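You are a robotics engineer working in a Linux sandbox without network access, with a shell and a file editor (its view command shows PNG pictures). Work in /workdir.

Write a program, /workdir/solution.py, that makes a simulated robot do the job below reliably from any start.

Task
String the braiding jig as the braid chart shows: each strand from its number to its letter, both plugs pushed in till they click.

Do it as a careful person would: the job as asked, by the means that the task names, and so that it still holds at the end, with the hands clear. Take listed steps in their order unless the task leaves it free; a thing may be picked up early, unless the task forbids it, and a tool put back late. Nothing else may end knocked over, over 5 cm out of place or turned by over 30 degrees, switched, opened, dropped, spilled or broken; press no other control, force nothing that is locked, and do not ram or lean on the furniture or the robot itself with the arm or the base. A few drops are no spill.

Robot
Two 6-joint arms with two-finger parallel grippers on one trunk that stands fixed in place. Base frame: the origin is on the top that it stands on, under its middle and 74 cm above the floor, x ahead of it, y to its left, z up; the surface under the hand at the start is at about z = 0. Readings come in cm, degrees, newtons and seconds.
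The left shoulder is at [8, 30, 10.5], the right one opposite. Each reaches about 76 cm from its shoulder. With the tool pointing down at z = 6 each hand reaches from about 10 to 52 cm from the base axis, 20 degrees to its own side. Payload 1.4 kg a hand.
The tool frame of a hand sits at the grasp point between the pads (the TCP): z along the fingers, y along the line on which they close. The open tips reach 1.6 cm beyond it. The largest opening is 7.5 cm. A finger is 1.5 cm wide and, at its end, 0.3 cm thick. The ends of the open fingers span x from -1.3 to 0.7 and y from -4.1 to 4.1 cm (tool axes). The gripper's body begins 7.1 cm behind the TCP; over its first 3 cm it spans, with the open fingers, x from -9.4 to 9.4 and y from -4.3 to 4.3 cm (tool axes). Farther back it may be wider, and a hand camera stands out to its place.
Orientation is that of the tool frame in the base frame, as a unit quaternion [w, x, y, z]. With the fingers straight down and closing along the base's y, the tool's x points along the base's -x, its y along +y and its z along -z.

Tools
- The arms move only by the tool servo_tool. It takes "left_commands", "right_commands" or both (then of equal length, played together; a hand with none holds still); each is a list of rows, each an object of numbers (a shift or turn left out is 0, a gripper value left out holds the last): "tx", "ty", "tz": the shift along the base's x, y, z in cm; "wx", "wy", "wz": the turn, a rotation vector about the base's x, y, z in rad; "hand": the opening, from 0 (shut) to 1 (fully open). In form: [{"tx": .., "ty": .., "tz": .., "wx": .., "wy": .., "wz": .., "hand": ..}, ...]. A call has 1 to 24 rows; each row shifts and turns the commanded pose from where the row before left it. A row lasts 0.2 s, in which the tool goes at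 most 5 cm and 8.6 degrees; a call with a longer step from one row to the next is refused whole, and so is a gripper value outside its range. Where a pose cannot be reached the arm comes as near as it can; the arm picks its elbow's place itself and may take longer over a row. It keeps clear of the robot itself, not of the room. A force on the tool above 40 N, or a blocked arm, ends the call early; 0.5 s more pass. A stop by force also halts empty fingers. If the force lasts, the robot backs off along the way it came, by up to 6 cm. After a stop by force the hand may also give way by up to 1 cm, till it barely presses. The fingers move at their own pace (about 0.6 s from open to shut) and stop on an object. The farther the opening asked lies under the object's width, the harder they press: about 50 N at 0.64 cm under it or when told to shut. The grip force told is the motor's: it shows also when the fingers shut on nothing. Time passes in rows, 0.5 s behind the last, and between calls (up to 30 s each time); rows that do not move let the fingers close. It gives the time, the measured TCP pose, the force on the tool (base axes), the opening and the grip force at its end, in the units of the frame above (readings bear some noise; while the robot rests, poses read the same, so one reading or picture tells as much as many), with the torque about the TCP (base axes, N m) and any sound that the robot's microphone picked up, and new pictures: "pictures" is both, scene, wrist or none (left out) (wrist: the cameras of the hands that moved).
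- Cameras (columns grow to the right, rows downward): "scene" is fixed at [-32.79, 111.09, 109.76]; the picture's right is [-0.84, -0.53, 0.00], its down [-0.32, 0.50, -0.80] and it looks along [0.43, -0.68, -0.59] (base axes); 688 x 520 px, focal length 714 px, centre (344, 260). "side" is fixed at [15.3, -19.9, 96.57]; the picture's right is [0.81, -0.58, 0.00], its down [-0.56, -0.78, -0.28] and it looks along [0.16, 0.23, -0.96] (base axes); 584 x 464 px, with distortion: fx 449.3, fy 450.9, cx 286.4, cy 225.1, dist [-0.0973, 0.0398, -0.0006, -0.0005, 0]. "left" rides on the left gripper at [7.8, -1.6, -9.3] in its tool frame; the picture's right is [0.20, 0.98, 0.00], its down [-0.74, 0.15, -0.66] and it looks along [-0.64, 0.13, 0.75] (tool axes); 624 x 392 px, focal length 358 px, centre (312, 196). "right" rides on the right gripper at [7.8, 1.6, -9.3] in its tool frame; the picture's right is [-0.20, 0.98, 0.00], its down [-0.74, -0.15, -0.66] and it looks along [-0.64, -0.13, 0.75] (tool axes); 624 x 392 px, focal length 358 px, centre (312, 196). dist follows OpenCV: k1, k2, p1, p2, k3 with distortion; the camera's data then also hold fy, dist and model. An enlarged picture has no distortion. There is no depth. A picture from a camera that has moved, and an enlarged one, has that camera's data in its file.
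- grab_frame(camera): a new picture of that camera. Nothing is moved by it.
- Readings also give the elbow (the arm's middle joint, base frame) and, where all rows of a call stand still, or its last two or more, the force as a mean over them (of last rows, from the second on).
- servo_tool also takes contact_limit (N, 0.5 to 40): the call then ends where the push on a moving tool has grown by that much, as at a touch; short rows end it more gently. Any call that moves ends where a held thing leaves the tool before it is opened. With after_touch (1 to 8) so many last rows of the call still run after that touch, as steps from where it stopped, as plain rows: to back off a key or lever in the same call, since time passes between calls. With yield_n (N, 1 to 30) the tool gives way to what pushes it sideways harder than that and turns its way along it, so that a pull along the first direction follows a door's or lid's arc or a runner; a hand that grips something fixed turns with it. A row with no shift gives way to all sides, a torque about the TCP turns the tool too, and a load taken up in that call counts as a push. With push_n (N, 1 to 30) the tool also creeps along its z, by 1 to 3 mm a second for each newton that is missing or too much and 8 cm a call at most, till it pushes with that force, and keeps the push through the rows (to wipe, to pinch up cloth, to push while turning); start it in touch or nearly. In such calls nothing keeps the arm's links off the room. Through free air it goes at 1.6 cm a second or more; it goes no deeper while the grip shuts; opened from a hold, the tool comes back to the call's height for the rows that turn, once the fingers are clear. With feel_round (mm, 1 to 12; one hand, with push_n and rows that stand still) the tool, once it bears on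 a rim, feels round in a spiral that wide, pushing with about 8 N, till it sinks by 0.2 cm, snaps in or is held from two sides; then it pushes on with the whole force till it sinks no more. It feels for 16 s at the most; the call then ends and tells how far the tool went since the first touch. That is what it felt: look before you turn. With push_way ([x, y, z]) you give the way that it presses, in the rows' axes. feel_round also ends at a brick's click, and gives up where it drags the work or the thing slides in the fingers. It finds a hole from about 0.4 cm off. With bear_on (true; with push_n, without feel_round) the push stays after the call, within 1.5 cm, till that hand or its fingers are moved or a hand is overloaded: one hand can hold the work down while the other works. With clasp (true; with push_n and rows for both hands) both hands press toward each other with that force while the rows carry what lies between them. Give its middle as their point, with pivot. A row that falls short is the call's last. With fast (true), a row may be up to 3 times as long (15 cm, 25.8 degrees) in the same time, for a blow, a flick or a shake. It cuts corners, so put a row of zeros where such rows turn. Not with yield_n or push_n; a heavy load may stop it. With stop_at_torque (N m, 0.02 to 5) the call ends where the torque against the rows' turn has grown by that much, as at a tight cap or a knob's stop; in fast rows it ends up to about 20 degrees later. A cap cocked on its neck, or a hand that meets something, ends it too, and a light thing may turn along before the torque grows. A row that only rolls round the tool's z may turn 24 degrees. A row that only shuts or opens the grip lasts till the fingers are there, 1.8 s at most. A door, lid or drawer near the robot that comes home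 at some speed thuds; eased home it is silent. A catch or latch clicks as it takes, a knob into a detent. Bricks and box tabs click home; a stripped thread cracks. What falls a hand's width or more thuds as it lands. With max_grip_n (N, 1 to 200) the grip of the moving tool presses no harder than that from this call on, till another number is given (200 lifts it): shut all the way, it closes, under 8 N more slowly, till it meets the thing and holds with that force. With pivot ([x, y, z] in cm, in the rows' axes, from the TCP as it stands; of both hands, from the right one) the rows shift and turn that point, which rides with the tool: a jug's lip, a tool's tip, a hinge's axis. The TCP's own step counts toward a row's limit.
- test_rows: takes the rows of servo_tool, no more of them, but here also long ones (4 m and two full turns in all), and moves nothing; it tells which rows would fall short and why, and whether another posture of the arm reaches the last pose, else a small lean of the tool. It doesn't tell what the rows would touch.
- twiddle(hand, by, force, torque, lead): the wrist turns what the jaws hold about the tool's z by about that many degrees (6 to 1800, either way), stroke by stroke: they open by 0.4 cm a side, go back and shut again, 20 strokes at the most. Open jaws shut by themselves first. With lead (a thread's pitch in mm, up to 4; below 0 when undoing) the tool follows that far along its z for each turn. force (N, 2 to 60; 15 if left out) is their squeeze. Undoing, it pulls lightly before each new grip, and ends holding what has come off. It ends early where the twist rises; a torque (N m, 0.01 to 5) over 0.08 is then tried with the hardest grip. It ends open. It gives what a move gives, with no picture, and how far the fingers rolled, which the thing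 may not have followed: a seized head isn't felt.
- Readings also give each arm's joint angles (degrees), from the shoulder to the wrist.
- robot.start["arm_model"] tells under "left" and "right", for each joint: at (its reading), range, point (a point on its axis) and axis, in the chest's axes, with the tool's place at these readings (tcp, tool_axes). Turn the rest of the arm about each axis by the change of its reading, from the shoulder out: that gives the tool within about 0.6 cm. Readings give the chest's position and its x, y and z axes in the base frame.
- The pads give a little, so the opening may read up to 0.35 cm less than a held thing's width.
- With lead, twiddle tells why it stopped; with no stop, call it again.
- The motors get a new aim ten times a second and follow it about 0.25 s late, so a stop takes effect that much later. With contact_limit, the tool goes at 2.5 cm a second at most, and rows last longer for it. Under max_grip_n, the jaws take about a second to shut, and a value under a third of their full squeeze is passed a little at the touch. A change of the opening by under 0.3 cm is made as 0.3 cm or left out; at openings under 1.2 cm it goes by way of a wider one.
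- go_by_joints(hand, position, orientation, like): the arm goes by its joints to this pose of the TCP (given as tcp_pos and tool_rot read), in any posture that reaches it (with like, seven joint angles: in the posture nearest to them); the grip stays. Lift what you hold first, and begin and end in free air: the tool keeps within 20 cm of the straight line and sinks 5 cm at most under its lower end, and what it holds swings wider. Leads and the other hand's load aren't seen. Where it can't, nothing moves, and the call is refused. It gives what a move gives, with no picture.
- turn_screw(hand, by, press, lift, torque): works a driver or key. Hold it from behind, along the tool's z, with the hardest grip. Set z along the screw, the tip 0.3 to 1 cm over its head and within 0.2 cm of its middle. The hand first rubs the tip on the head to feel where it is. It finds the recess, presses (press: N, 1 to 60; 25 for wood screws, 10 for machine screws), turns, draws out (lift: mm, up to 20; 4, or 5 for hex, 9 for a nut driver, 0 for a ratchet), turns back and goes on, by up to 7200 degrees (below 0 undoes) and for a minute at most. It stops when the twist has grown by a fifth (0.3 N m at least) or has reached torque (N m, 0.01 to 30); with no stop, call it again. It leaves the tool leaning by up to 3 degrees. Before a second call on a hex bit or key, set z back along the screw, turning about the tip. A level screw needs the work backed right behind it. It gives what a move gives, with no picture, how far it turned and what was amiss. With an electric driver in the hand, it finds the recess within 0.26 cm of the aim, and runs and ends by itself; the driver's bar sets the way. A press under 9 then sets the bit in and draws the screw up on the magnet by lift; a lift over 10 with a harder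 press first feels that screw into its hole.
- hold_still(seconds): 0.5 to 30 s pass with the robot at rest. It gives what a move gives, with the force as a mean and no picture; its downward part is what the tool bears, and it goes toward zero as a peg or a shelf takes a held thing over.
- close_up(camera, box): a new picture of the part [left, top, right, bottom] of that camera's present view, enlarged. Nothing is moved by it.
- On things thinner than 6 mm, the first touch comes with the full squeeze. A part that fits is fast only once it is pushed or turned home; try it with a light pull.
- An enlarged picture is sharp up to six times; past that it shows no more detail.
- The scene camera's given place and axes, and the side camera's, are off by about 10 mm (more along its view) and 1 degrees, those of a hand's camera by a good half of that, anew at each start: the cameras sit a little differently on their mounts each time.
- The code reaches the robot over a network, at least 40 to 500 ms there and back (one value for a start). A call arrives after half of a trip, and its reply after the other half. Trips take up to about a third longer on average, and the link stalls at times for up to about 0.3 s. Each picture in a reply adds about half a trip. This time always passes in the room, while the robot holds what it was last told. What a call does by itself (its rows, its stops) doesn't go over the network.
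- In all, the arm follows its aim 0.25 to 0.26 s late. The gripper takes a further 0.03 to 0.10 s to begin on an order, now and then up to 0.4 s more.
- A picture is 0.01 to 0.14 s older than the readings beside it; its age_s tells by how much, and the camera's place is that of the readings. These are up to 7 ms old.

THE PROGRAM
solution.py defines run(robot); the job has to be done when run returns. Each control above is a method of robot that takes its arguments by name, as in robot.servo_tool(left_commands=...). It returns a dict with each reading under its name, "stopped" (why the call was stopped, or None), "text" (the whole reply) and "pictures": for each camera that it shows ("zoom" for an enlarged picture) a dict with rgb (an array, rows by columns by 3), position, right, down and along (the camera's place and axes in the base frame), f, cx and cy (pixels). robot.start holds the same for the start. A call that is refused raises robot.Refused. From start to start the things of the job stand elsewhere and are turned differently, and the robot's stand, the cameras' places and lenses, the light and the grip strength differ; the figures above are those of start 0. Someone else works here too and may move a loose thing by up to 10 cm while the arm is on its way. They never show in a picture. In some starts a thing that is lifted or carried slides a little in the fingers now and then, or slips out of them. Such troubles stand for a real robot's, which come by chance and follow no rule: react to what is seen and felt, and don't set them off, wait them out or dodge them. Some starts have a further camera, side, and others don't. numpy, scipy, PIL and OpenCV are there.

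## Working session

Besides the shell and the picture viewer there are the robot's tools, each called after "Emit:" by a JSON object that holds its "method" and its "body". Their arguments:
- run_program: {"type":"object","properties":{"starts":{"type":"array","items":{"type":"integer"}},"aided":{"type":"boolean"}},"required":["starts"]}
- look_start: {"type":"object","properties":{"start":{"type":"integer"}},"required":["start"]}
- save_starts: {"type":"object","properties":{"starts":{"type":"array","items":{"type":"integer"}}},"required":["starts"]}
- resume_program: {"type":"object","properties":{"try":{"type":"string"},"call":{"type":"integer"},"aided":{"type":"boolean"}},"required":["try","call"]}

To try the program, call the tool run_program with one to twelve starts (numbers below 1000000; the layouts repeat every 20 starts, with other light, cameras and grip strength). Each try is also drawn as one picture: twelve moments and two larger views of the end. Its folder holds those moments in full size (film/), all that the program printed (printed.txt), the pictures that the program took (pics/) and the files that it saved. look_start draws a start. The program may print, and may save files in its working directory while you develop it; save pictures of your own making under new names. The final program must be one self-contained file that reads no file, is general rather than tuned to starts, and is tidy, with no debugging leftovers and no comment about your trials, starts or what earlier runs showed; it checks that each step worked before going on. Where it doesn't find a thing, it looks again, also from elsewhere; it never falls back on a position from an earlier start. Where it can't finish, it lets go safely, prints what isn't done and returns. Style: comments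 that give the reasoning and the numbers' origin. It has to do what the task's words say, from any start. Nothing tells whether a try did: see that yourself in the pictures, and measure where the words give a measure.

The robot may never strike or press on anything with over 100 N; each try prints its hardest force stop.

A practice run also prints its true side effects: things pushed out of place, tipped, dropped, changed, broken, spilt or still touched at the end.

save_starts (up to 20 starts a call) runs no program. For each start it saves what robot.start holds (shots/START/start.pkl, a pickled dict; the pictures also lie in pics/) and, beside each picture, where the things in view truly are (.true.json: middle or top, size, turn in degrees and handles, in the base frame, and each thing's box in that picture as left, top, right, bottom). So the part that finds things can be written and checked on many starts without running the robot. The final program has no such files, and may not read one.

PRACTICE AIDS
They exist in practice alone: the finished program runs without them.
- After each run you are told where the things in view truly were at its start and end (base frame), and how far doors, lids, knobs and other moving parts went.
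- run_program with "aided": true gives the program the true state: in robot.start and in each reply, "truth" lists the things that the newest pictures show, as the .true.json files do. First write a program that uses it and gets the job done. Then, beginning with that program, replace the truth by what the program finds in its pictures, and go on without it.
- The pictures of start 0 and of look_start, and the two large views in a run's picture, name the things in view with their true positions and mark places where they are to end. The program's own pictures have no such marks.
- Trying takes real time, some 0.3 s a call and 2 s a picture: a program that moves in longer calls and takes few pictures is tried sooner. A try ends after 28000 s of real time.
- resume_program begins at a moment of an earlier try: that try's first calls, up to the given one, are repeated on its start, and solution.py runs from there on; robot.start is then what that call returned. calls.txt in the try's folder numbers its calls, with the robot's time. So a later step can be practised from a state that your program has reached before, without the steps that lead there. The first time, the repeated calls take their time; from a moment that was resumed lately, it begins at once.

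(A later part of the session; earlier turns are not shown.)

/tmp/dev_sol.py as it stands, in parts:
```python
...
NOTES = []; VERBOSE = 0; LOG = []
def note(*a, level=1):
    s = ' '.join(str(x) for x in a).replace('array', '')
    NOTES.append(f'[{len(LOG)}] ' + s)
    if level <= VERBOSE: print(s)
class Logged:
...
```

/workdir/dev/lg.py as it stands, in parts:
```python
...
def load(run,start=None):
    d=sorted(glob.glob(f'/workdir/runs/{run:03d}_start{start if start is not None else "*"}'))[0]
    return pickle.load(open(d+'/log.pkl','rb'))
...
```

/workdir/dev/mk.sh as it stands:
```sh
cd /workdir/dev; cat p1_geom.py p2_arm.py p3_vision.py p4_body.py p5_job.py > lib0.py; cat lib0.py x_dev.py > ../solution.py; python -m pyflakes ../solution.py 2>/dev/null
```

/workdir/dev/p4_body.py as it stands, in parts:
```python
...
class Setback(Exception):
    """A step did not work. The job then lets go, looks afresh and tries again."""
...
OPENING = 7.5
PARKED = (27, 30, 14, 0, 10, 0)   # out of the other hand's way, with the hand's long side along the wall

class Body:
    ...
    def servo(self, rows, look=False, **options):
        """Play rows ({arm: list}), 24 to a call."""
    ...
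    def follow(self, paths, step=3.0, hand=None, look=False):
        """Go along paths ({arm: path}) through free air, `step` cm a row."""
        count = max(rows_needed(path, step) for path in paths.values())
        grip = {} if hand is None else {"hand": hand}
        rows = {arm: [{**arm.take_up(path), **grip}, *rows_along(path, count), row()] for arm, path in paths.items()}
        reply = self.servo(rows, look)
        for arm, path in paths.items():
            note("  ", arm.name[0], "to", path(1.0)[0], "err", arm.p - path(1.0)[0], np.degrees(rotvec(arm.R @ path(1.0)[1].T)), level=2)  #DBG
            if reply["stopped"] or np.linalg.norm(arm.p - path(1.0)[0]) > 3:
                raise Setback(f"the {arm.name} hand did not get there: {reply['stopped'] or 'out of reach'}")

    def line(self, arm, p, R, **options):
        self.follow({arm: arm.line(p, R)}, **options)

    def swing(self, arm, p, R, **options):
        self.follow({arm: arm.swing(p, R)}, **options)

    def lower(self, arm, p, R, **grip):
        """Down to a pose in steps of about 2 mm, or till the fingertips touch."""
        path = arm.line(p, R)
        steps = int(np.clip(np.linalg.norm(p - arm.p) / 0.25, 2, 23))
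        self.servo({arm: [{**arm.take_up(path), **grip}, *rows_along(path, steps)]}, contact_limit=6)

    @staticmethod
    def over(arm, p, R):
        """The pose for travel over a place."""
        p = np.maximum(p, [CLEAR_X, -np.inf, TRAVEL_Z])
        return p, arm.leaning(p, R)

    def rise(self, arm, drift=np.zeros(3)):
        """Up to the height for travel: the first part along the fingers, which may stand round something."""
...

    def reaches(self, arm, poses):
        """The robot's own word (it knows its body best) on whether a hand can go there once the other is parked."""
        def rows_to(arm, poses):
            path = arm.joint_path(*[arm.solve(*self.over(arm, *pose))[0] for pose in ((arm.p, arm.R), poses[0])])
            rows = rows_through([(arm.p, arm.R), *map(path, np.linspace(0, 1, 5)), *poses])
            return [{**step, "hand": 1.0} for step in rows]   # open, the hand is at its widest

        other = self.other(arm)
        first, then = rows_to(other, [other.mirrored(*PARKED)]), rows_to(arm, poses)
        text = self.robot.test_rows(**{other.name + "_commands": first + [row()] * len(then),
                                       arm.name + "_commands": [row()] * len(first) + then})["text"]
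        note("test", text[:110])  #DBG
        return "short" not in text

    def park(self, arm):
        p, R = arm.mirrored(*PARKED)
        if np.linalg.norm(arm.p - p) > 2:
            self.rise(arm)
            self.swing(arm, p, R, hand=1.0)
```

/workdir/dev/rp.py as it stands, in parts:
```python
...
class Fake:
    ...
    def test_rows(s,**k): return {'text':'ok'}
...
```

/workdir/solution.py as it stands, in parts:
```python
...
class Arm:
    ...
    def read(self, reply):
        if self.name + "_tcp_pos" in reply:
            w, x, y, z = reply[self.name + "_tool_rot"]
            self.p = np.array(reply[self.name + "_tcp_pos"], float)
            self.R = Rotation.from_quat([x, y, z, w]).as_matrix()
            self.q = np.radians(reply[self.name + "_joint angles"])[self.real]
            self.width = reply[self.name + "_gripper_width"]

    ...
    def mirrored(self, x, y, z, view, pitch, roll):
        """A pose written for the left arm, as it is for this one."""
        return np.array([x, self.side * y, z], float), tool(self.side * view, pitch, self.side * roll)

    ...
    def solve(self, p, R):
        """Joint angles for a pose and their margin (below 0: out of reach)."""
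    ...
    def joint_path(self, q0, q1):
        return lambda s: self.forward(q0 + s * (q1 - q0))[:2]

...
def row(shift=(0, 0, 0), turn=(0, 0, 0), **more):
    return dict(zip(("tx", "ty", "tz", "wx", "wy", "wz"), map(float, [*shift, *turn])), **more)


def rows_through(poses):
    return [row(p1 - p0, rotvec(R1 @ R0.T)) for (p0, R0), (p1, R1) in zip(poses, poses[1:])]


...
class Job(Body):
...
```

```bash
cd /workdir/dev; cat p1_geom.py p2_arm.py
```

```text
"""String the braiding jig as its chart shows.

The hands' cameras find the jig by the marks on its rails, read the chart and find the four strands.
The left hand serves the number rail and the right hand the letter rail. A hand takes a plug from
above, lets the strand's free end down before the jig, aims by its own camera and pushes till the
plug clicks; then the other hand does the same with the free end. A plug that lies awkwardly is first
laid elsewhere, by itself or by its cord. At the end each hand looks along its rail.

The arms and cameras are off by up to 6 degrees. So whatever has to be exact is measured by the camera
of the hand that does the work, from close by and in the same posture. Lengths are in cm.
"""
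import itertools
from collections import namedtuple
from contextlib import suppress

import cv2
import numpy as np
from scipy import ndimage
from scipy.optimize import least_squares
from scipy.spatial.transform import Rotation

UP = np.array([0.0, 0.0, 1.0])


# ---------------------------------------------------------------- geometry

def rot(v):
    """Rotation matrix of a rotation vector (rad)."""
    return cv2.Rodrigues(np.asarray(v, float))[0]


def rotvec(R):
    return Rotation.from_matrix(R).as_rotvec()


def unit(v):
    return v / np.linalg.norm(v)


def heading(deg):
    """Level unit vector at that angle from the base's x."""
    return np.array([np.cos(np.radians(deg)), np.sin(np.radians(deg)), 0.0])


def azimuth(v):
    return np.degrees(np.arctan2(v[1], v[0]))


def tool(view, pitch=0.0, roll=0.0):
    """Tool orientation, fingers about down, its camera looking towards azimuth `view`.

    pitch > 0 swings the fingertips the way the camera looks, roll > 0 to the left of that.
    A plug is held along the tool's x, so roll only turns it about its own axis.
    """
    view, pitch, roll = np.radians([view, pitch, roll])
    return rot([0, 0, view]) @ rot([roll, 0, 0]) @ rot([0, -pitch, 0]) @ np.diag([-1.0, 1.0, -1.0])


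class View:
    """A picture with its pinhole camera; R holds the right, down and along axes as columns."""

    def __init__(self, pic):
        self.rgb = pic["rgb"]
        self.pos = np.array(pic["position"], float)
        self.R = Rotation.from_matrix(np.column_stack([pic["right"], pic["down"], pic["along"]])).as_matrix()
        self.f = pic["f"]
        self.centre = np.array([pic["cx"], pic["cy"]]) - 0.5   # array indices name a pixel's middle

    def project(self, points):
        p = (np.asarray(points) - self.pos) @ self.R
        return self.centre + self.f * p[..., :2] / np.maximum(p[..., 2:], 1e-3)

    def rays(self, pixels):
        d = (np.asarray(pixels, float) - self.centre) / self.f
        return np.concatenate([d, np.ones_like(d[..., :1])], -1) @ self.R.T

    def on_plane(self, pixels, z):
        d = self.rays(pixels)
        return self.pos + d * ((z - self.pos[2]) / np.minimum(d[..., 2:], -1e-3))

    def inside(self, pixels, border=0):
        return np.all((pixels >= border) & (pixels <= np.array(self.rgb.shape[1::-1]) - 1 - border), -1)

    def sample(self, image, points):
        """The image's values where a grid of points shows (0 outside the picture)."""
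        p = self.project(points).astype(np.float32)
        return cv2.remap(image, p[..., 0], p[..., 1], cv2.INTER_LINEAR)


# ---------------------------------------------------------------- the arms

# Both from the readings of slow moves and pushes: how far friction keeps each joint behind its
# command, and how stiffly the motors hold it (N m a rad).
JOINT_LAG = np.radians([0.3, 0.8, 0.55, 0.5, 0.45, 0.5])
JOINT_STIFFNESS = np.array([80.0, 80.0, 80.0, 10.0, 10.0, 10.0])


class Arm:
    """One arm: its kinematics and its latest readings."""

    def __init__(self, start, name):
        self.name = name
        self.side = 1 if name == "left" else -1
        model = start["arm_model"][name]
        chest, axes = np.array(start["chest position"]), np.array(start["chest axes"]).T
        self.real = [i for i, (lo, hi) in enumerate(model["range"]) if hi > lo]   # one entry is a dummy
        self.home = np.radians(model["at"])[self.real]
        self.limits = np.radians(model["range"])[self.real]
        self.points = np.array(model["point"])[self.real] @ axes.T + chest
        self.axes = np.array([unit(axes @ model["axis"][i]) for i in self.real])
        self.tcp = axes @ model["tcp"] + chest
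        self.tool_axes = Rotation.from_matrix(axes @ np.array(model["tool_axes"]).T).as_matrix()
        self.lead = np.zeros(6)   # by how much the command runs ahead of each joint
        self.read(start)

    def read(self, reply):
        if self.name + "_tcp_pos" in reply:
            w, x, y, z = reply[self.name + "_tool_rot"]
            self.p = np.array(reply[self.name + "_tcp_pos"], float)
            self.R = Rotation.from_quat([x, y, z, w]).as_matrix()
            self.q = np.radians(reply[self.name + "_joint angles"])[self.real]
            self.width = reply[self.name + "_gripper_width"]
            self.force = np.array(reply[self.name + "_ft_force"])  #DBG

    def in_hand(self, plug):
        return plug.moved(self.R.T, -self.R.T @ self.p)

    def in_room(self, plug):
        return plug.moved(self.R, self.p)

    def mirrored(self, x, y, z, view, pitch, roll):
        """A pose written for the left arm, as it is for this one."""
        return np.array([x, self.side * y, z], float), tool(self.side * view, pitch, self.side * roll)

    def forward(self, q):
        """TCP, tool orientation, and each joint's point and axis at the angles q."""
        R, t, points, axes = np.eye(3), np.zeros(3), [], []
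        for point, axis, turn in zip(self.points, self.axes, q - self.home):
            points.append(R @ point + t)
            axes.append(R @ axis)
            step = rot(axis * turn)
            t = t + R @ (point - step @ point)
            R = R @ step
        return R @ self.tcp + t, R @ self.tool_axes, np.array(points), np.array(axes)

    def jacobian(self, q, offset=np.zeros(3)):
        """Shift (cm) of the TCP plus offset, and turn of the tool, for a rad of each joint."""
        p, _, points, axes = self.forward(q)
        return np.vstack([np.cross(axes, p + offset - points).T, axes.T])

    def margin(self, q):
        """The least distance of a joint from its limit (degrees)."""
        return np.degrees(np.minimum(q - self.limits[:, 0], self.limits[:, 1] - q).min())

    def solve(self, p, R):
        """Joint angles for a pose and their margin (below 0: out of reach)."""
        # Seed: the start posture, swung towards the target and rolled to its view.
        q = self.home.copy()
        bearing = azimuth(p - self.points[0])
        q[0] = np.radians(bearing) * np.sign(self.axes[0][2])
        q[5] = np.radians((azimuth(np.cross(R[:, 1], UP)) - bearing + 180) % 360 - 180) * np.sign(self.axes[5][2])
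        for _ in range(30):
            p0, R0, points, axes = self.forward(q)
            error = np.r_[p - p0, 20 * cv2.Rodrigues(R @ R0.T)[0].ravel()]   # 20 cm: about the hand's length
            if np.abs(error).max() < 0.02:
                return q, self.margin(q)
            J = np.vstack([np.cross(axes, p0 - points).T, 20 * axes.T])
            step = np.linalg.solve(J.T @ J + np.eye(6), J.T @ error)
            q = q + step * min(1.0, 0.5 / np.abs(step).max())
        return q, -90.0

    def leaning(self, p, R):
        """R, leant outward as little as needed to reach p: high up or far out the wrist cannot point down."""
        across = np.cross(unit((p - self.points[0]) * [1, 1, 0]), UP)
        choices = [rot(across * np.radians(lean)) @ R for lean in range(0, 80, 5)]
        return next((choice for choice in choices if self.solve(p, choice)[1] > 4), R)

    def take_up(self, path):
        """The row that takes up the joints' lag for a path, so that the tool ends where the path does."""
        (p0, R0), (p1, R1) = path(0.9), path(1.0)
        J = self.jacobian(self.solve(p1, R1)[0])
        turns = np.linalg.solve(J, 10 * np.r_[p1 - p0, rotvec(R1 @ R0.T)])
        lead = np.where(np.abs(turns) > 0.002, JOINT_LAG * np.sign(turns), self.lead)
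        change = J @ lead - self.jacobian(self.q) @ self.lead
        self.lead = lead
        return row(change[:3], change[3:])

    def line(self, p, R):
        """Straight path from the present pose, as a function of 0..1."""
        p0, R0, turn = self.p, self.R, rotvec(R @ self.R.T)
        return lambda s: (p0 + s * (p - p0), rot(s * turn) @ R0)

    def joint_path(self, q0, q1):
        return lambda s: self.forward(q0 + s * (q1 - q0))[:2]

    def swing(self, p, R):
        """Path that is straight in the joints, so it stays inside their limits all the way."""
        path = self.joint_path(self.q, self.solve(p, R)[0])
        slip = self.p - path(0)[0]   # the model and the readings differ by a few mm
        return lambda s: (path(s)[0] + (1 - s) * slip, path(s)[1])


def wind_up(J, force):
    """How far each joint's command must lie beyond the joint for that force (N) at the Jacobian's point."""
    return J[:3].T @ force / 100 / JOINT_STIFFNESS


def row(shift=(0, 0, 0), turn=(0, 0, 0), **more):
    return dict(zip(("tx", "ty", "tz", "wx", "wy", "wz"), map(float, [*shift, *turn])), **more)


def rows_through(poses):
    return [row(p1 - p0, rotvec(R1 @ R0.T)) for (p0, R0), (p1, R1) in zip(poses, poses[1:])]


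def rows_along(path, count):
    return rows_through([path(s) for s in np.linspace(0, 1, count + 1)])


def rows_needed(path, step):
    """Rows for a path at `step` cm a row; a row's turn stays under the servo's 8.6 degrees."""
    rows = np.array([list(r.values()) for r in rows_along(path, 12)])
    shift, turn = np.linalg.norm(rows[:, :3], axis=1).max(), np.linalg.norm(rows[:, 3:], axis=1).max()
    return max(1, int(np.ceil(12 * max(shift / step, turn / min(0.135, 0.07 * step)))))
```

```bash
cd /workdir; ls | head -50; ls tries 2>/dev/null | tail -30; cat dev/n.sh dev/st.py dev/x_dev.py
```

```text
dev
pics
runs
shots
solution.py
start0
tmp
# n.sh RUN START a b [width] : notes between two call numbers
awk -v a=$3 -v b=$4 '{i=substr($1,2)+0; if(i>=a&&i<=b)print}' /workdir/runs/$(printf %03d $1)_start$2/notes.txt | grep -v ' err ' | grep -v '\] test ' | sed 's/(\[/[/g; s/\])/]/g; s/  */ /g' | cut -c1-${5:-170}
# st.py RUN [width] [max lines] : digest of notes
import sys,glob,re
W=int(sys.argv[2]) if len(sys.argv)>2 else 150; M=int(sys.argv[3]) if len(sys.argv)>3 else 10
for d in sorted(glob.glob(f'/workdir/runs/{int(sys.argv[1]):03d}_start*')):
    N=open(d+'/notes.txt').read().split('\n'); print('##',d.split('/')[-1],open(d+'/printed.txt').read().strip().split('\n')[-1][:150])
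    F=[re.search(r'push (\S+)',l)[1] for l in N if l.endswith(' snap') and 'push' in l]; print('   snaps at',' '.join(F))
    out=[];seen=set()
    for l in N:
        if 'stops so far' in l or 'hardest press' in l: continue
        if any(w in l for w in ('SETBACK','>>','push -1 ','chart None','order','NB ')):
            key=re.sub(r'[-\d\. ]+','',l)[:60]
            if key not in seen or 'SETBACK' in l: out.append(l[:W])
            seen.add(key)
    for l in out[:M]: print('  ',l)
    if len(out)>M: print('   ...',len(out)-M,'more')


import pickle, traceback
np.set_printoptions(precision=2, suppress=True, linewidth=200, legacy='1.25')
NOTES = []; VERBOSE = 0; LOG = []
def note(*a, level=1):
    s = ' '.join(str(x) for x in a).replace('array', '')
    NOTES.append(f'[{len(LOG)}] ' + s)
    if level <= VERBOSE: print(s)
class Logged:
    def __init__(s, robot):
        s.robot = robot; s.start = robot.start; s.Refused = robot.Refused; LOG.append(('start', 'start', {}, robot.start))
    def __getattr__(s, name):
        def f(**k):
            o = getattr(s.robot, name)(**k); LOG.append(('', name, k, o))
            ex = [l for l in o['text'].split('\n') if not l.startswith(('left_', 'right_', 'chest', 'clock', 'left joints', 'right joints', 'heard: snap', 'stopped in row')) and 'stops so far' not in l and 'hardest press' not in l and name == 'servo_tool']
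            if ex: note('   >>', ex)
            return o
        return f
def snap(job, tag):
    if not SNAP: return
    o = job.robot.grab_frame(camera='scene')
    note('snap', tag, [a.p for a in job.arms], [(t['name'][0], t['centre'], round(t['yaw']), round(t['tilt'])) for t in o.get('truth', []) if 'cord plug' in t['name']])
SNAP = False
_run = run
def run(robot):
    try: _run(robot)
    except Exception: print(traceback.format_exc()[-700:])
    finally:
        pickle.dump(LOG, open('log.pkl', 'wb')); open('notes.txt', 'w').write('\n'.join(NOTES) + '\n')
```

```bash
cd /workdir/runs; ls | tail -12; ls 031_start4216; sed -n 85,135p 031_start4216/calls.txt | cut -c1-220; wc -l 031_start4216/calls.txt
```

```text
031_start4213
031_start4214
031_start4215
031_start4216
031_start4217
031_start4218
031_start4219
032_start4208
032_start4216
033_start4216
034_start4216
035_start4216
calls.txt
film
film.png
pics
printed.txt
solution.py
85 168.5 s servo_tool
86 170.3 s servo_tool
87 175.9 s servo_tool
88 176.7 s servo_tool
89 178.5 s servo_tool
90 181.8 s test_rows
91 183.4 s servo_tool
92 183.5 s close_up
93 185.3 s servo_tool
94 185.4 s close_up
95 187.5 s servo_tool
96 190.8 s servo_tool
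97 191.8 s servo_tool
98 191.9 s close_up
99 193.4 s servo_tool
100 194.2 s servo_tool
101 195.2 s servo_tool
102 196.0 s servo_tool
103 196.8 s servo_tool
104 197.7 s servo_tool
105 198.5 s servo_tool
106 199.3 s servo_tool
107 200.1 s servo_tool
108 200.9 s servo_tool
109 201.4 s test_rows
110 201.6 s test_rows
111 201.7 s test_rows
112 201.9 s test_rows
113 202.0 s test_rows
114 202.2 s test_rows
115 202.4 s test_rows
116 202.5 s test_rows
117 202.8 s test_rows
118 203.0 s test_rows
119 203.2 s test_rows
120 203.5 s test_rows
121 203.9 s test_rows
122 204.1 s test_rows
123 204.2 s test_rows
124 204.5 s test_rows
125 204.7 s test_rows
126 204.9 s test_rows
127 205.1 s test_rows
128 205.2 s test_rows
129 205.4 s test_rows
130 205.5 s test_rows
131 205.7 s test_rows
132 205.8 s test_rows
133 206.0 s test_rows
134 206.2 s test_rows
135 206.3 s test_rows
2263 031_start4216/calls.txt
```

```bash
cd /workdir/runs; for r in 033 034 035; do echo == $r; tail -c 2500 ${r}_start4216/printed.txt; done; awk '$4!="test_rows"' 031_start4216/calls.txt | sed -n 95,200p | awk '{printf "%s:%s:%s ", $1,$2,substr($4,1,3)}'; tail -45 035_start4216/solution.py
```

```text
== 033
True
[ 15.  -20.8   2.2] [-0.  -0.2 -1. ] [-1.   0.2  0. ] [74.1 57.  44.5 69.3 85.4 65.6] 1.19 [ 26.7 -30.4  14.3]
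over [ 21.  -20.8  12.5] 22.113339893087307
servo_tool ['left_tcp_pos: [14.98, -20.8, 2.25]', 'left_ft_force: [-0.1, 0.9, 0.7]', 'left_joint angles: [74.1, 57.0, 0.0, 44.5, 69.4, 85.4, 65.6]', 'left hand out of reach, approached as far as the arm can: row 2 (row 2: the arm would meet the other arm; short by 1.1 cm and 0.0 degrees)', "left joints allow a turn about the tool's z of: [20.0, 0.0]", 'stops so far: 1']
SETBACK the left hand did not get there: out of reach
over [ 21.  -20.8  12.5] 22.140653793947294
servo_tool ['left_tcp_pos: [14.98, -20.81, 2.25]', 'left_ft_force: [-0.1, 1.0, 0.8]', 'left_joint angles: [74.1, 57.0, 0.0, 44.5, 69.4, 85.4, 65.6]', 'left hand out of reach, approached as far as the arm can: row 1 (row 1: the arm would meet the other arm; short by 0.4 cm and 0.0 degrees)', "left joints allow a turn about the tool's z of: [20.0, 0.0]", 'stops so far: 1']
SETBACK the left hand did not get there: out of reach
== 034
stay 0.0 every row is in reach
up 0.0 every row is in reach
away 0.15 0.0 left hand would fall short: row 1, 2, 3, 4, 5, 6, 12, 13 (row 1: the arm would meet the other arm; short by 0.5 cm and 0.0 degrees; no clear posture r
away 0.15 0.35 left hand would fall short: row 1, 2, 3, 4, 5, 6, 12, 13 (row 1: the arm would meet the other arm; short by 0.5 cm and 0.0 degrees; no clear posture r
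away 0.5 0.0 left hand would fall short: row 1, 2, 3, 4, 5, 6, 12, 13 (row 1: the arm would meet the other arm; short by 0.7 cm and 0.0 degrees; no clear posture r
away 0.5 0.35 left hand would fall short: row 1, 2, 3, 4, 5, 6, 12, 13 (row 1: the arm would meet the other arm; short by 0.7 cm and 0.0 degrees; no clear posture r
+x 0.15 0.0 left hand would fall short: row 1, 2, 3, 4, 5, 6, 12, 13 (row 1: the arm would meet the other arm; short by 0.5 cm and 0.0 degrees; no clear posture r
+x 0.15 0.35 left hand would fall short: row 1, 2, 3, 4, 5, 6, 12, 13 (row 1: the arm would meet the other arm; short by 0.5 cm and 0.0 degrees; no clear posture r
+x 0.5 0.0 left hand would fall short: row 1, 2, 3, 4, 5, 6, 12, 13 (row 1: the arm would meet the other arm; short by 0.7 cm and 0.0 degrees; no clear posture r
+x 0.5 0.35 left hand would fall short: row 1, 2, 3, 4, 5, 6, 12, 13 (row 1: the arm would meet the other arm; short by 0.7 cm and 0.0 degrees; no clear posture r
+y 0.15 0.0 left hand would fall short: row 1, 2, 3, 4, 5, 6, 12, 13 (row 1: the arm would meet the other arm; short by 0.3 cm and 0.0 degrees; another posture of
+y 0.15 0.35 left hand would fall short: row 1, 2, 3, 4, 5, 6, 12, 13 (row 1: the arm would meet the other arm; short by 0.3 cm and 0.0 degrees; another posture of
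+y 0.5 0.0 left hand would fall short: row 1, 2, 3, 4, 5, 6, 12, 13 (row 1: the arm would meet the other arm; short by 0.5 cm and 0.0 degrees; no clear posture r
+y 0.5 0.35 left hand would fall short: row 1, 2, 3, 4, 5, 6, 12, 13 (row 1: the arm would meet the other arm; short by 0.5 cm and 0.0 degrees; no clear posture r
== 035
as is [(-1, -1, 0), (-1, -1, 1), (-1, 0, 0), (-1, 0, 1), (-1, 1, 0), (-1, 1, 1), (0, -1, 0), (0, 0, 1)]
right up 8 []
right out [(-1, -1, 0), (-1, -1, 1), (-1, 0, 0), (-1, 0, 1), (-1, 1, 0), (-1, 1, 1), (0, -1, 0), (0, -1, 1), (0, 0, 1), (0, 1, 0), (0, 1, 1), (1, -1, 0), (1, -1, 1), (1, 0, 0), (1, 0, 1), (1, 1, 0), (1, 1, 1)]
right far []
[[6.0, 30.0, 6.4], [6.5, 28.1, 10.5], [12.6, 6.8, 24.9], [19.5, -17.5, 25.9], [20.9, -22.3, 19.2], [19.7, -19.2, 15.1]]
[[6.0, -30.0, 6.4], [8.0, -30.0, 10.5], [1.3, -30.0, 36.0], [26.4, -30.2, 38.8], [31.7, -30.3, 32.3], [28.5, -30.3, 28.0]]
cam [  7.3 -19.5  11.7] [ 17.2 -28.8  21.9]
297:239.8:ser 298:240.6:ser 392:259.5:ser 393:260.3:ser 487:278.8:ser 488:279.6:ser 559:293.8:ser 560:294.7:ser 631:308.6:ser 632:309.4:ser 703:323.3:ser 704:324.1:ser 775:338.1:ser 776:338.9:ser 777:339.8:ser 778:340.6:ser 779:341.4:ser 780:342.2:ser 781:343.1:ser 782:343.9:ser 783:344.7:ser 784:345.5:ser 878:364.3:ser 879:365.1:ser 973:383.8:ser 974:384.6:ser 1068:403.8:ser 1069:404.6:ser 1163:423.3:ser 1164:424.1:ser 1235:438.8:ser 1236:439.6:ser 1307:454.3:ser 1308:455.1:ser 1379:469.2:ser 1380:470.0:ser 1451:484.4:ser 1452:485.2:ser 1453:486.0:ser 1454:486.8:ser 1455:487.6:ser 1456:488.5:ser 1457:489.3:ser 1458:490.1:ser 1459:490.9:ser 1460:491.7:ser 1554:511.0:ser 1555:511.8:ser 1649:530.9:ser 1650:531.7:ser 1744:551.1:ser 1745:551.9:ser 1839:571.7:ser 1840:572.5:ser 1911:587.4:ser 1912:588.2:ser 1983:602.9:ser 1984:603.7:ser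 2055:618.0:ser 2056:619.6:ser 2057:621.7:ser 2059:627.4:ser 2060:628.2:ser 2061:630.9:ser 2062:632.5:ser 2064:635.2:ser 2065:635.3:clo 2066:637.0:ser 2067:637.1:clo 2068:640.1:ser 2069:641.4:ser 2070:642.4:ser 2071:642.5:clo 2072:644.6:ser 2073:646.6:ser 2074:649.9:ser 2075:654.1:ser 2076:656.6:ser 2077:660.2:ser 2078:662.5:ser 2079:664.3:ser 2080:664.4:clo 2081:666.5:ser 2082:668.2:ser 2083:670.2:ser 2084:672.3:ser 2085:674.3:ser 2086:676.1:ser 2087:677.1:ser 2088:678.7:ser 2089:680.3:ser 2090:683.8:ser 2091:687.3:ser 2092:691.9:ser 2095:695.6:ser 2096:697.8:ser 2099:701.3:ser 2100:701.4:clo 2101:703.0:ser 2102:703.1:clo 2103:705.9:ser 2104:706.9:ser 2105:708.5:ser 2106:710.4:ser 2108:713.4:ser 2109:715.0:ser         while True:
            # A strand takes two or three turns. After every four it waits for the others, which may be in its way.
            left = [colour for colour in order if len(self.plugged_by(colour)) < 2 and turns[colour] < 16]
            if not left:
                return
            colour = min(left, key=lambda colour: turns[colour] // 4)
            turns[colour] += 1
            self.attempt(self.advance, colour)

    def run(self):
        order = self.attempt(self.prepare) or self.attempt(self.prepare) or []
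        turns = dict.fromkeys(order, 0)
        for _ in range(3):
            self.string(order, turns)
            count = len(self.seated)
            for arm in self.arms:
                self.attempt(self.inspect, arm)
            if len(self.seated) == count:
                break
        for arm in self.arms:
            self.attempt(self.park, arm)
        missing = [f"{colour} at its {end}" for colour in COLOURS for arm, end in zip(self.arms, ("number", "letter"))
                   if (colour, arm) not in self.seated]
        print(f"Not plugged in: {', '.join(missing)}. Last trouble: {self.trouble}." if missing
              else "All eight plugs have clicked into the sockets that the chart shows.")


def run(robot):
    Job(robot).run()


def run(robot):
    np.set_printoptions(precision=1, suppress=True, linewidth=200)
    j = Job(robot); a = j.arms[0]; b = j.arms[1]
    robot.close_up(camera='scene', box=[380, 260, 688, 492])
    def probe(name, first):
        ok = []
        for d in itertools.product((-1, 0, 1), repeat=3):
            if any(d) and d[2] >= 0:
                t = robot.test_rows(right_commands=[row(first), row()], left_commands=[row(), row(np.array(d) * 1.0)])['text']
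                if 'short' not in t: ok.append(d)
        print(name, ok)
    probe('as is', (0, 0, 0)); probe('right up 8', (0, 0, 8)); probe('right out', (5, -5, 0)); probe('right far', (15, -3, 8))
    print(np.round(a.forward(a.q)[2], 1).tolist()); print(np.round(b.forward(b.q)[2], 1).tolist())
    print('cam', a.p + a.R @ [7.8, -1.6, -9.3], b.p + b.R @ [7.8, 1.6, -9.3])
```

```bash
cd /workdir/runs; cat 0*_start*/notes.txt 2>/dev/null | grep -o 'row [0-9]*: [a-zA-Z ,'"'"']*' | sed 's/row [0-9]*: //' | sort | uniq -c | sort -rn | head -20; echo; grep -h '>>' 0*_start*/notes.txt | grep -o 'row [0-9]*: [a-zA-Z ,'"'"']*' | sed 's/row [0-9]*: //' | sort | uniq -c | sort -rn | head; python - <<'E'
import json,glob
f=sorted(glob.glob('/workdir/shots/*/pics/*scene*.true.json'))
print(len(f))
import collections
tall=collections.defaultdict(list)
for x in f[:20]:
    d=json.load(open(x))
    d=d if isinstance(d,list) else d.get('things',d)
    for t in d:
        c=t.get('centre') or t.get('top'); s=t.get('size')
        tall[t['name']].append((c,s))
for k,v in tall.items():
    print(k,len(v),v[0])
E
```

```text
   5097 the arm would meet the robot's body
    447 joint 
    271 the arm would meet the other arm

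     57 joint 
     15 the arm would meet the robot's body
20
orange strand 20 ([46.5, 21.1, 0.4], None)
orange cord plug 40 ([34.6, 17.0, 0.7], [1.3, 1.3, 4.2])
green strand 20 ([42.6, -19.8, 0.6], None)
green cord plug 40 ([31.0, -15.1, 0.6], [1.3, 1.3, 4.2])
blue strand 20 ([44.3, 27.8, 0.4], None)
blue cord plug 40 ([32.5, 23.4, 0.7], [1.3, 1.3, 4.2])
yellow strand 20 ([26.6, -15.1, 0.4], None)
yellow cord plug 40 ([15.7, -8.9, 0.6], [1.3, 1.3, 4.2])
round bead 20 ([37.5, 43.5, 0.9], [2.1, 2.1, 1.8])
hex bead 38 ([30.5, 43.5, 0.8], [2.0, 2.3, 1.5])
brass stopper 18 ([37.5, 50.5, 0.8], [2.2, 2.2, 1.6])
braid chart 3 ([64.5, -5.6, 13.3], [42.0, 19.3, 26.5])
bead leaflet 1 ([58.9, 61.5, 13.3], [42.0, 19.3, 26.5])
```

```bash
cd /workdir/dev; cat final_v031.py > ../solution.py; cat >> ../solution.py <<'E'


def run(robot):
    np.set_printoptions(precision=1, suppress=True, linewidth=200)
    def probe(name, first, n):
        ok = []
        for d in itertools.product((-1, 0, 1), repeat=3):
            if any(d) and d[2] >= 0:
                t = robot.test_rows(right_commands=[row(first)] + [row()] * n, left_commands=[row()] + [row(np.array(d) * 1.0)] * n)['text']
                if 'short' not in t: ok.append(''.join('-0+'[i + 1] for i in d))
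        print(name, n, len(ok), ' '.join(ok))
    for first in ((0, 0, 0), (0, -2, 0), (0, -4, 0), (4, 0, 0), (4, -3, 0), (4, -4, 0), (0, 0, -3)):
        for n in (1, 3):
            probe(first, first, n)
E
```

```text
(no output)
```

Emit:
{"method": "resume_program", "body": {"try": "031_start4216", "call": 97}}

```text
start 4216: the program ran to its end; ended at 217 s after 238 calls; force stops 0; side effects: strand yellow a is still touched; picture: runs/036_start4216/film.png
truly, at the start (base frame, cm): orange strand middle [24.0, 15.4, 0.4]; orange cord plug middle [11.4, 14.7, 0.7], turned -89.0 degrees; orange cord plug middle [36.5, 15.0, 0.7], turned -89.0 degrees; green strand middle [26.8, -17.2, 0.4]; green cord plug middle [15.9, -11.0, 0.6], turned -117.0 degrees; green cord plug middle [38.4, -22.1, 0.6], turned -115.0 degrees; blue strand middle [37.0, 21.7, 0.4]; blue cord plug middle [24.5, 23.0, 0.7], turned -98.0 degrees; blue cord plug middle [49.4, 19.3, 0.7], turned -98.0 degrees; yellow strand middle [26.1, -24.9, 0.4]; yellow cord plug middle [13.9, -21.7, 0.7], turned -102.0 degrees; yellow cord plug middle [38.5, -26.9, 0.7], turned -102.0 degrees; round bead middle [37.5, 38.5, 0.9], turned -73.0 degrees; hex bead middle [30.5, 38.5, 0.8], turned -5.0 degrees; brass stopper middle [37.5, 45.5, 0.8], turned 90.0 degrees; hex bead middle [44.5, 45.5, 0.8], turned -39.0 degrees
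truly, at the end (base frame, cm): orange strand middle [24.0, 15.4, 0.4]; orange cord plug middle [11.4, 14.7, 0.7], turned -89.0 degrees; orange cord plug middle [36.5, 15.0, 0.7], turned -89.0 degrees; green strand middle [26.8, -17.2, 0.4]; green cord plug middle [15.8, -11.1, 0.7], turned -118.0 degrees; green cord plug middle [38.4, -22.1, 0.7], turned -115.0 degrees; blue strand middle [35.6, -5.0, 2.3]; blue cord plug middle [35.5, 5.4, 3.3], turned -179.0 degrees; blue cord plug middle [31.5, -14.4, 3.2], turned -180.0 degrees; yellow strand middle [26.1, -24.7, 0.4]; yellow cord plug middle [13.9, -21.4, 0.7], turned -102.0 degrees; yellow cord plug middle [38.5, -26.9, 0.7], turned -102.0 degrees; braid chart middle [64.1, -5.2, 13.3], turned -89.0 degrees
(0, 0, 0) 1 8 --0 --+ -00 -0+ -+0 -++ 0-0 00+
(0, 0, 0) 3 2 -+0 -++
(0, -2, 0) 1 0 
(0, -2, 0) 3 0 
(0, -4, 0) 1 0 
(0, -4, 0) 3 0 
(4, 0, 0) 1 0 
(4, 0, 0) 3 0 
(4, -3, 0) 1 17 --0 --+ -00 -0+ -+0 -++ 0-0 0-+ 00+ 0+0 0++ +-0 +-+ +00 +0+ ++0 +++
(4, -3, 0) 3 12 --0 -00 -0+ -+0 -++ 00+ 0+0 0++ +00 +0+ ++0 +++
(4, -4, 0) 1 17 --0 --+ -00 -0+ -+0 -++ 0-0 0-+ 00+ 0+0 0++ +-0 +-+ +00 +0+ ++0 +++
(4, -4, 0) 3 11 -00 -0+ -+0 -++ 00+ 0+0 0++ +00 +0+ ++0 +++
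(0, 0, -3) 1 17 --0 --+ -00 -0+ -+0 -++ 0-0 0-+ 00+ 0+0 0++ +-0 +-+ +00 +0+ ++0 +++
(0, 0, -3) 3 9 --0 -+0 -++ 00+ 0+0 0++ +00 +0+ +++
```

```bash
cd /workdir/dev; python - <<'E'
s=open('p4_body.py').read()
s=s.replace("PARKED = (27, 30, 14, 0, 10, 0) ","PARKED = (31, 33, 14, 0, 10, 0) ")
s=s.replace('''            if reply["stopped"] or np.linalg.norm(arm.p - path(1.0)[0]) > 3:
                raise Setback(f"the {arm.name} hand did not get there: {reply['stopped'] or 'out of reach'}")
''','''            if reply["stopped"] or np.linalg.norm(arm.p - path(1.0)[0]) > 3:
                if "would meet" in reply["text"]:
                    self.edge_away(arm)
                raise Setback(f"the {arm.name} hand did not get there: {reply['stopped'] or 'out of reach'}")

    def allows(self, rows):
        """The robot's own word (it knows its body best) on whether it would play these rows ({arm: list})."""
        text = self.robot.test_rows(**{arm.name + "_commands": r for arm, r in rows.items()})["text"]
        note("test", text[:110])  #DBG
        return "short" not in text

    def edge_away(self, arm):
        """Close to the trunk or the other arm only some ways are allowed: take one that leads 3 cm up."""
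        for x, y in itertools.product((0, -1, 1), (arm.side, 0, -arm.side)):
            rows = {arm: [row((x, y, 1))] * 3}
            if self.allows(rows):
                note("NB edge", arm.name, x, y)  #DBG
                self.servo(rows, contact_limit=15)
                return
''')
old=s[s.index('    def reaches(self'):s.index('    def park(self')]
new='''    def reaches(self, arm, poses):
        """Whether a hand can go through these poses once the other is parked, and also with that 5 cm nearer."""
        def rows_to(arm, poses):
            path = arm.joint_path(*[arm.solve(*self.over(arm, *pose))[0] for pose in ((arm.p, arm.R), poses[0])])
            rows = rows_through([(arm.p, arm.R), *map(path, np.linspace(0, 1, 5)), *poses])
            return [{**step, "hand": 1.0} for step in rows]   # open, the hand is at its widest

        other, then = self.other(arm), rows_to(arm, poses)
        p, R = other.mirrored(*PARKED)
        parkings = (rows_to(other, [(place, R)]) for place in (p - [4, 3 * other.side, 0], p))
        return all(self.allows({other: first + [row()] * len(then), arm: [row()] * len(first) + then})
                   for first in parkings)

'''
s=s.replace(old,new)
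open('p4_body.py','w').write(s)
E
sh mk.sh; cat >> ../solution.py <<'E'


def _run(robot):
    global VERBOSE
    robot = Logged(robot)
    j = Job(robot); a = j.arms[0]
    for k in range(5):
        try:
            j.rise(a); print('risen', a.p, a.width); break
        except Setback as e:
            print('setback', e, a.p)
    print([n for n in NOTES if 'edge' in n or '>>' in n])
E
```

```text
(no output)
```

Emit:
{"method": "resume_program", "body": {"try": "031_start4216", "call": 97}}

```text
start 4216: the program ran to its end; ended at 200 s after 8 calls; force stops 0; side effects: strand yellow a is still touched; picture: runs/037_start4216/film.png
truly, at the start (base frame, cm): orange strand middle [24.0, 15.4, 0.4]; orange cord plug middle [11.4, 14.7, 0.7], turned -89.0 degrees; orange cord plug middle [36.5, 15.0, 0.7], turned -89.0 degrees; green strand middle [26.8, -17.2, 0.4]; green cord plug middle [15.9, -11.0, 0.6], turned -117.0 degrees; green cord plug middle [38.4, -22.1, 0.6], turned -115.0 degrees; blue strand middle [37.0, 21.7, 0.4]; blue cord plug middle [24.5, 23.0, 0.7], turned -98.0 degrees; blue cord plug middle [49.4, 19.3, 0.7], turned -98.0 degrees; yellow strand middle [26.1, -24.9, 0.4]; yellow cord plug middle [13.9, -21.7, 0.7], turned -102.0 degrees; yellow cord plug middle [38.5, -26.9, 0.7], turned -102.0 degrees; round bead middle [37.5, 38.5, 0.9], turned -73.0 degrees; hex bead middle [30.5, 38.5, 0.8], turned -5.0 degrees; brass stopper middle [37.5, 45.5, 0.8], turned 90.0 degrees; hex bead middle [44.5, 45.5, 0.8], turned -39.0 degrees
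truly, at the end (base frame, cm): orange strand middle [24.0, 15.4, 0.4]; orange cord plug middle [11.4, 14.7, 0.7], turned -89.0 degrees; orange cord plug middle [36.5, 15.0, 0.7], turned -89.0 degrees; green strand middle [26.8, -17.2, 0.4]; green cord plug middle [15.8, -11.1, 0.7], turned -118.0 degrees; green cord plug middle [38.4, -22.1, 0.7], turned -115.0 degrees; blue strand middle [35.6, -5.0, 2.3]; blue cord plug middle [35.5, 5.4, 3.3], turned -179.0 degrees; blue cord plug middle [31.5, -14.4, 3.2], turned -180.0 degrees; yellow strand middle [30.3, -21.9, 7.3]; yellow cord plug middle [19.7, -17.8, 11.6], turned -102.0 degrees; yellow cord plug middle [39.9, -26.9, 1.0], turned -120.0 degrees; braid chart middle [64.1, -5.2, 13.3], turned -89.0 degrees
setback the left hand did not get there: out of reach [ 11.96 -17.78   4.66]
risen [ 20.84 -17.03  12.93] 1.15
["[2]    >> ['left hand out of reach, approached as far as the arm can: row 2 (row 2: the arm would meet the other arm; short by 1.1 cm and 0.0 degrees)']", '[6] NB edge left -1 1']
```

```bash
cd /workdir/dev; sh mk.sh
```

```text
(no output)
```

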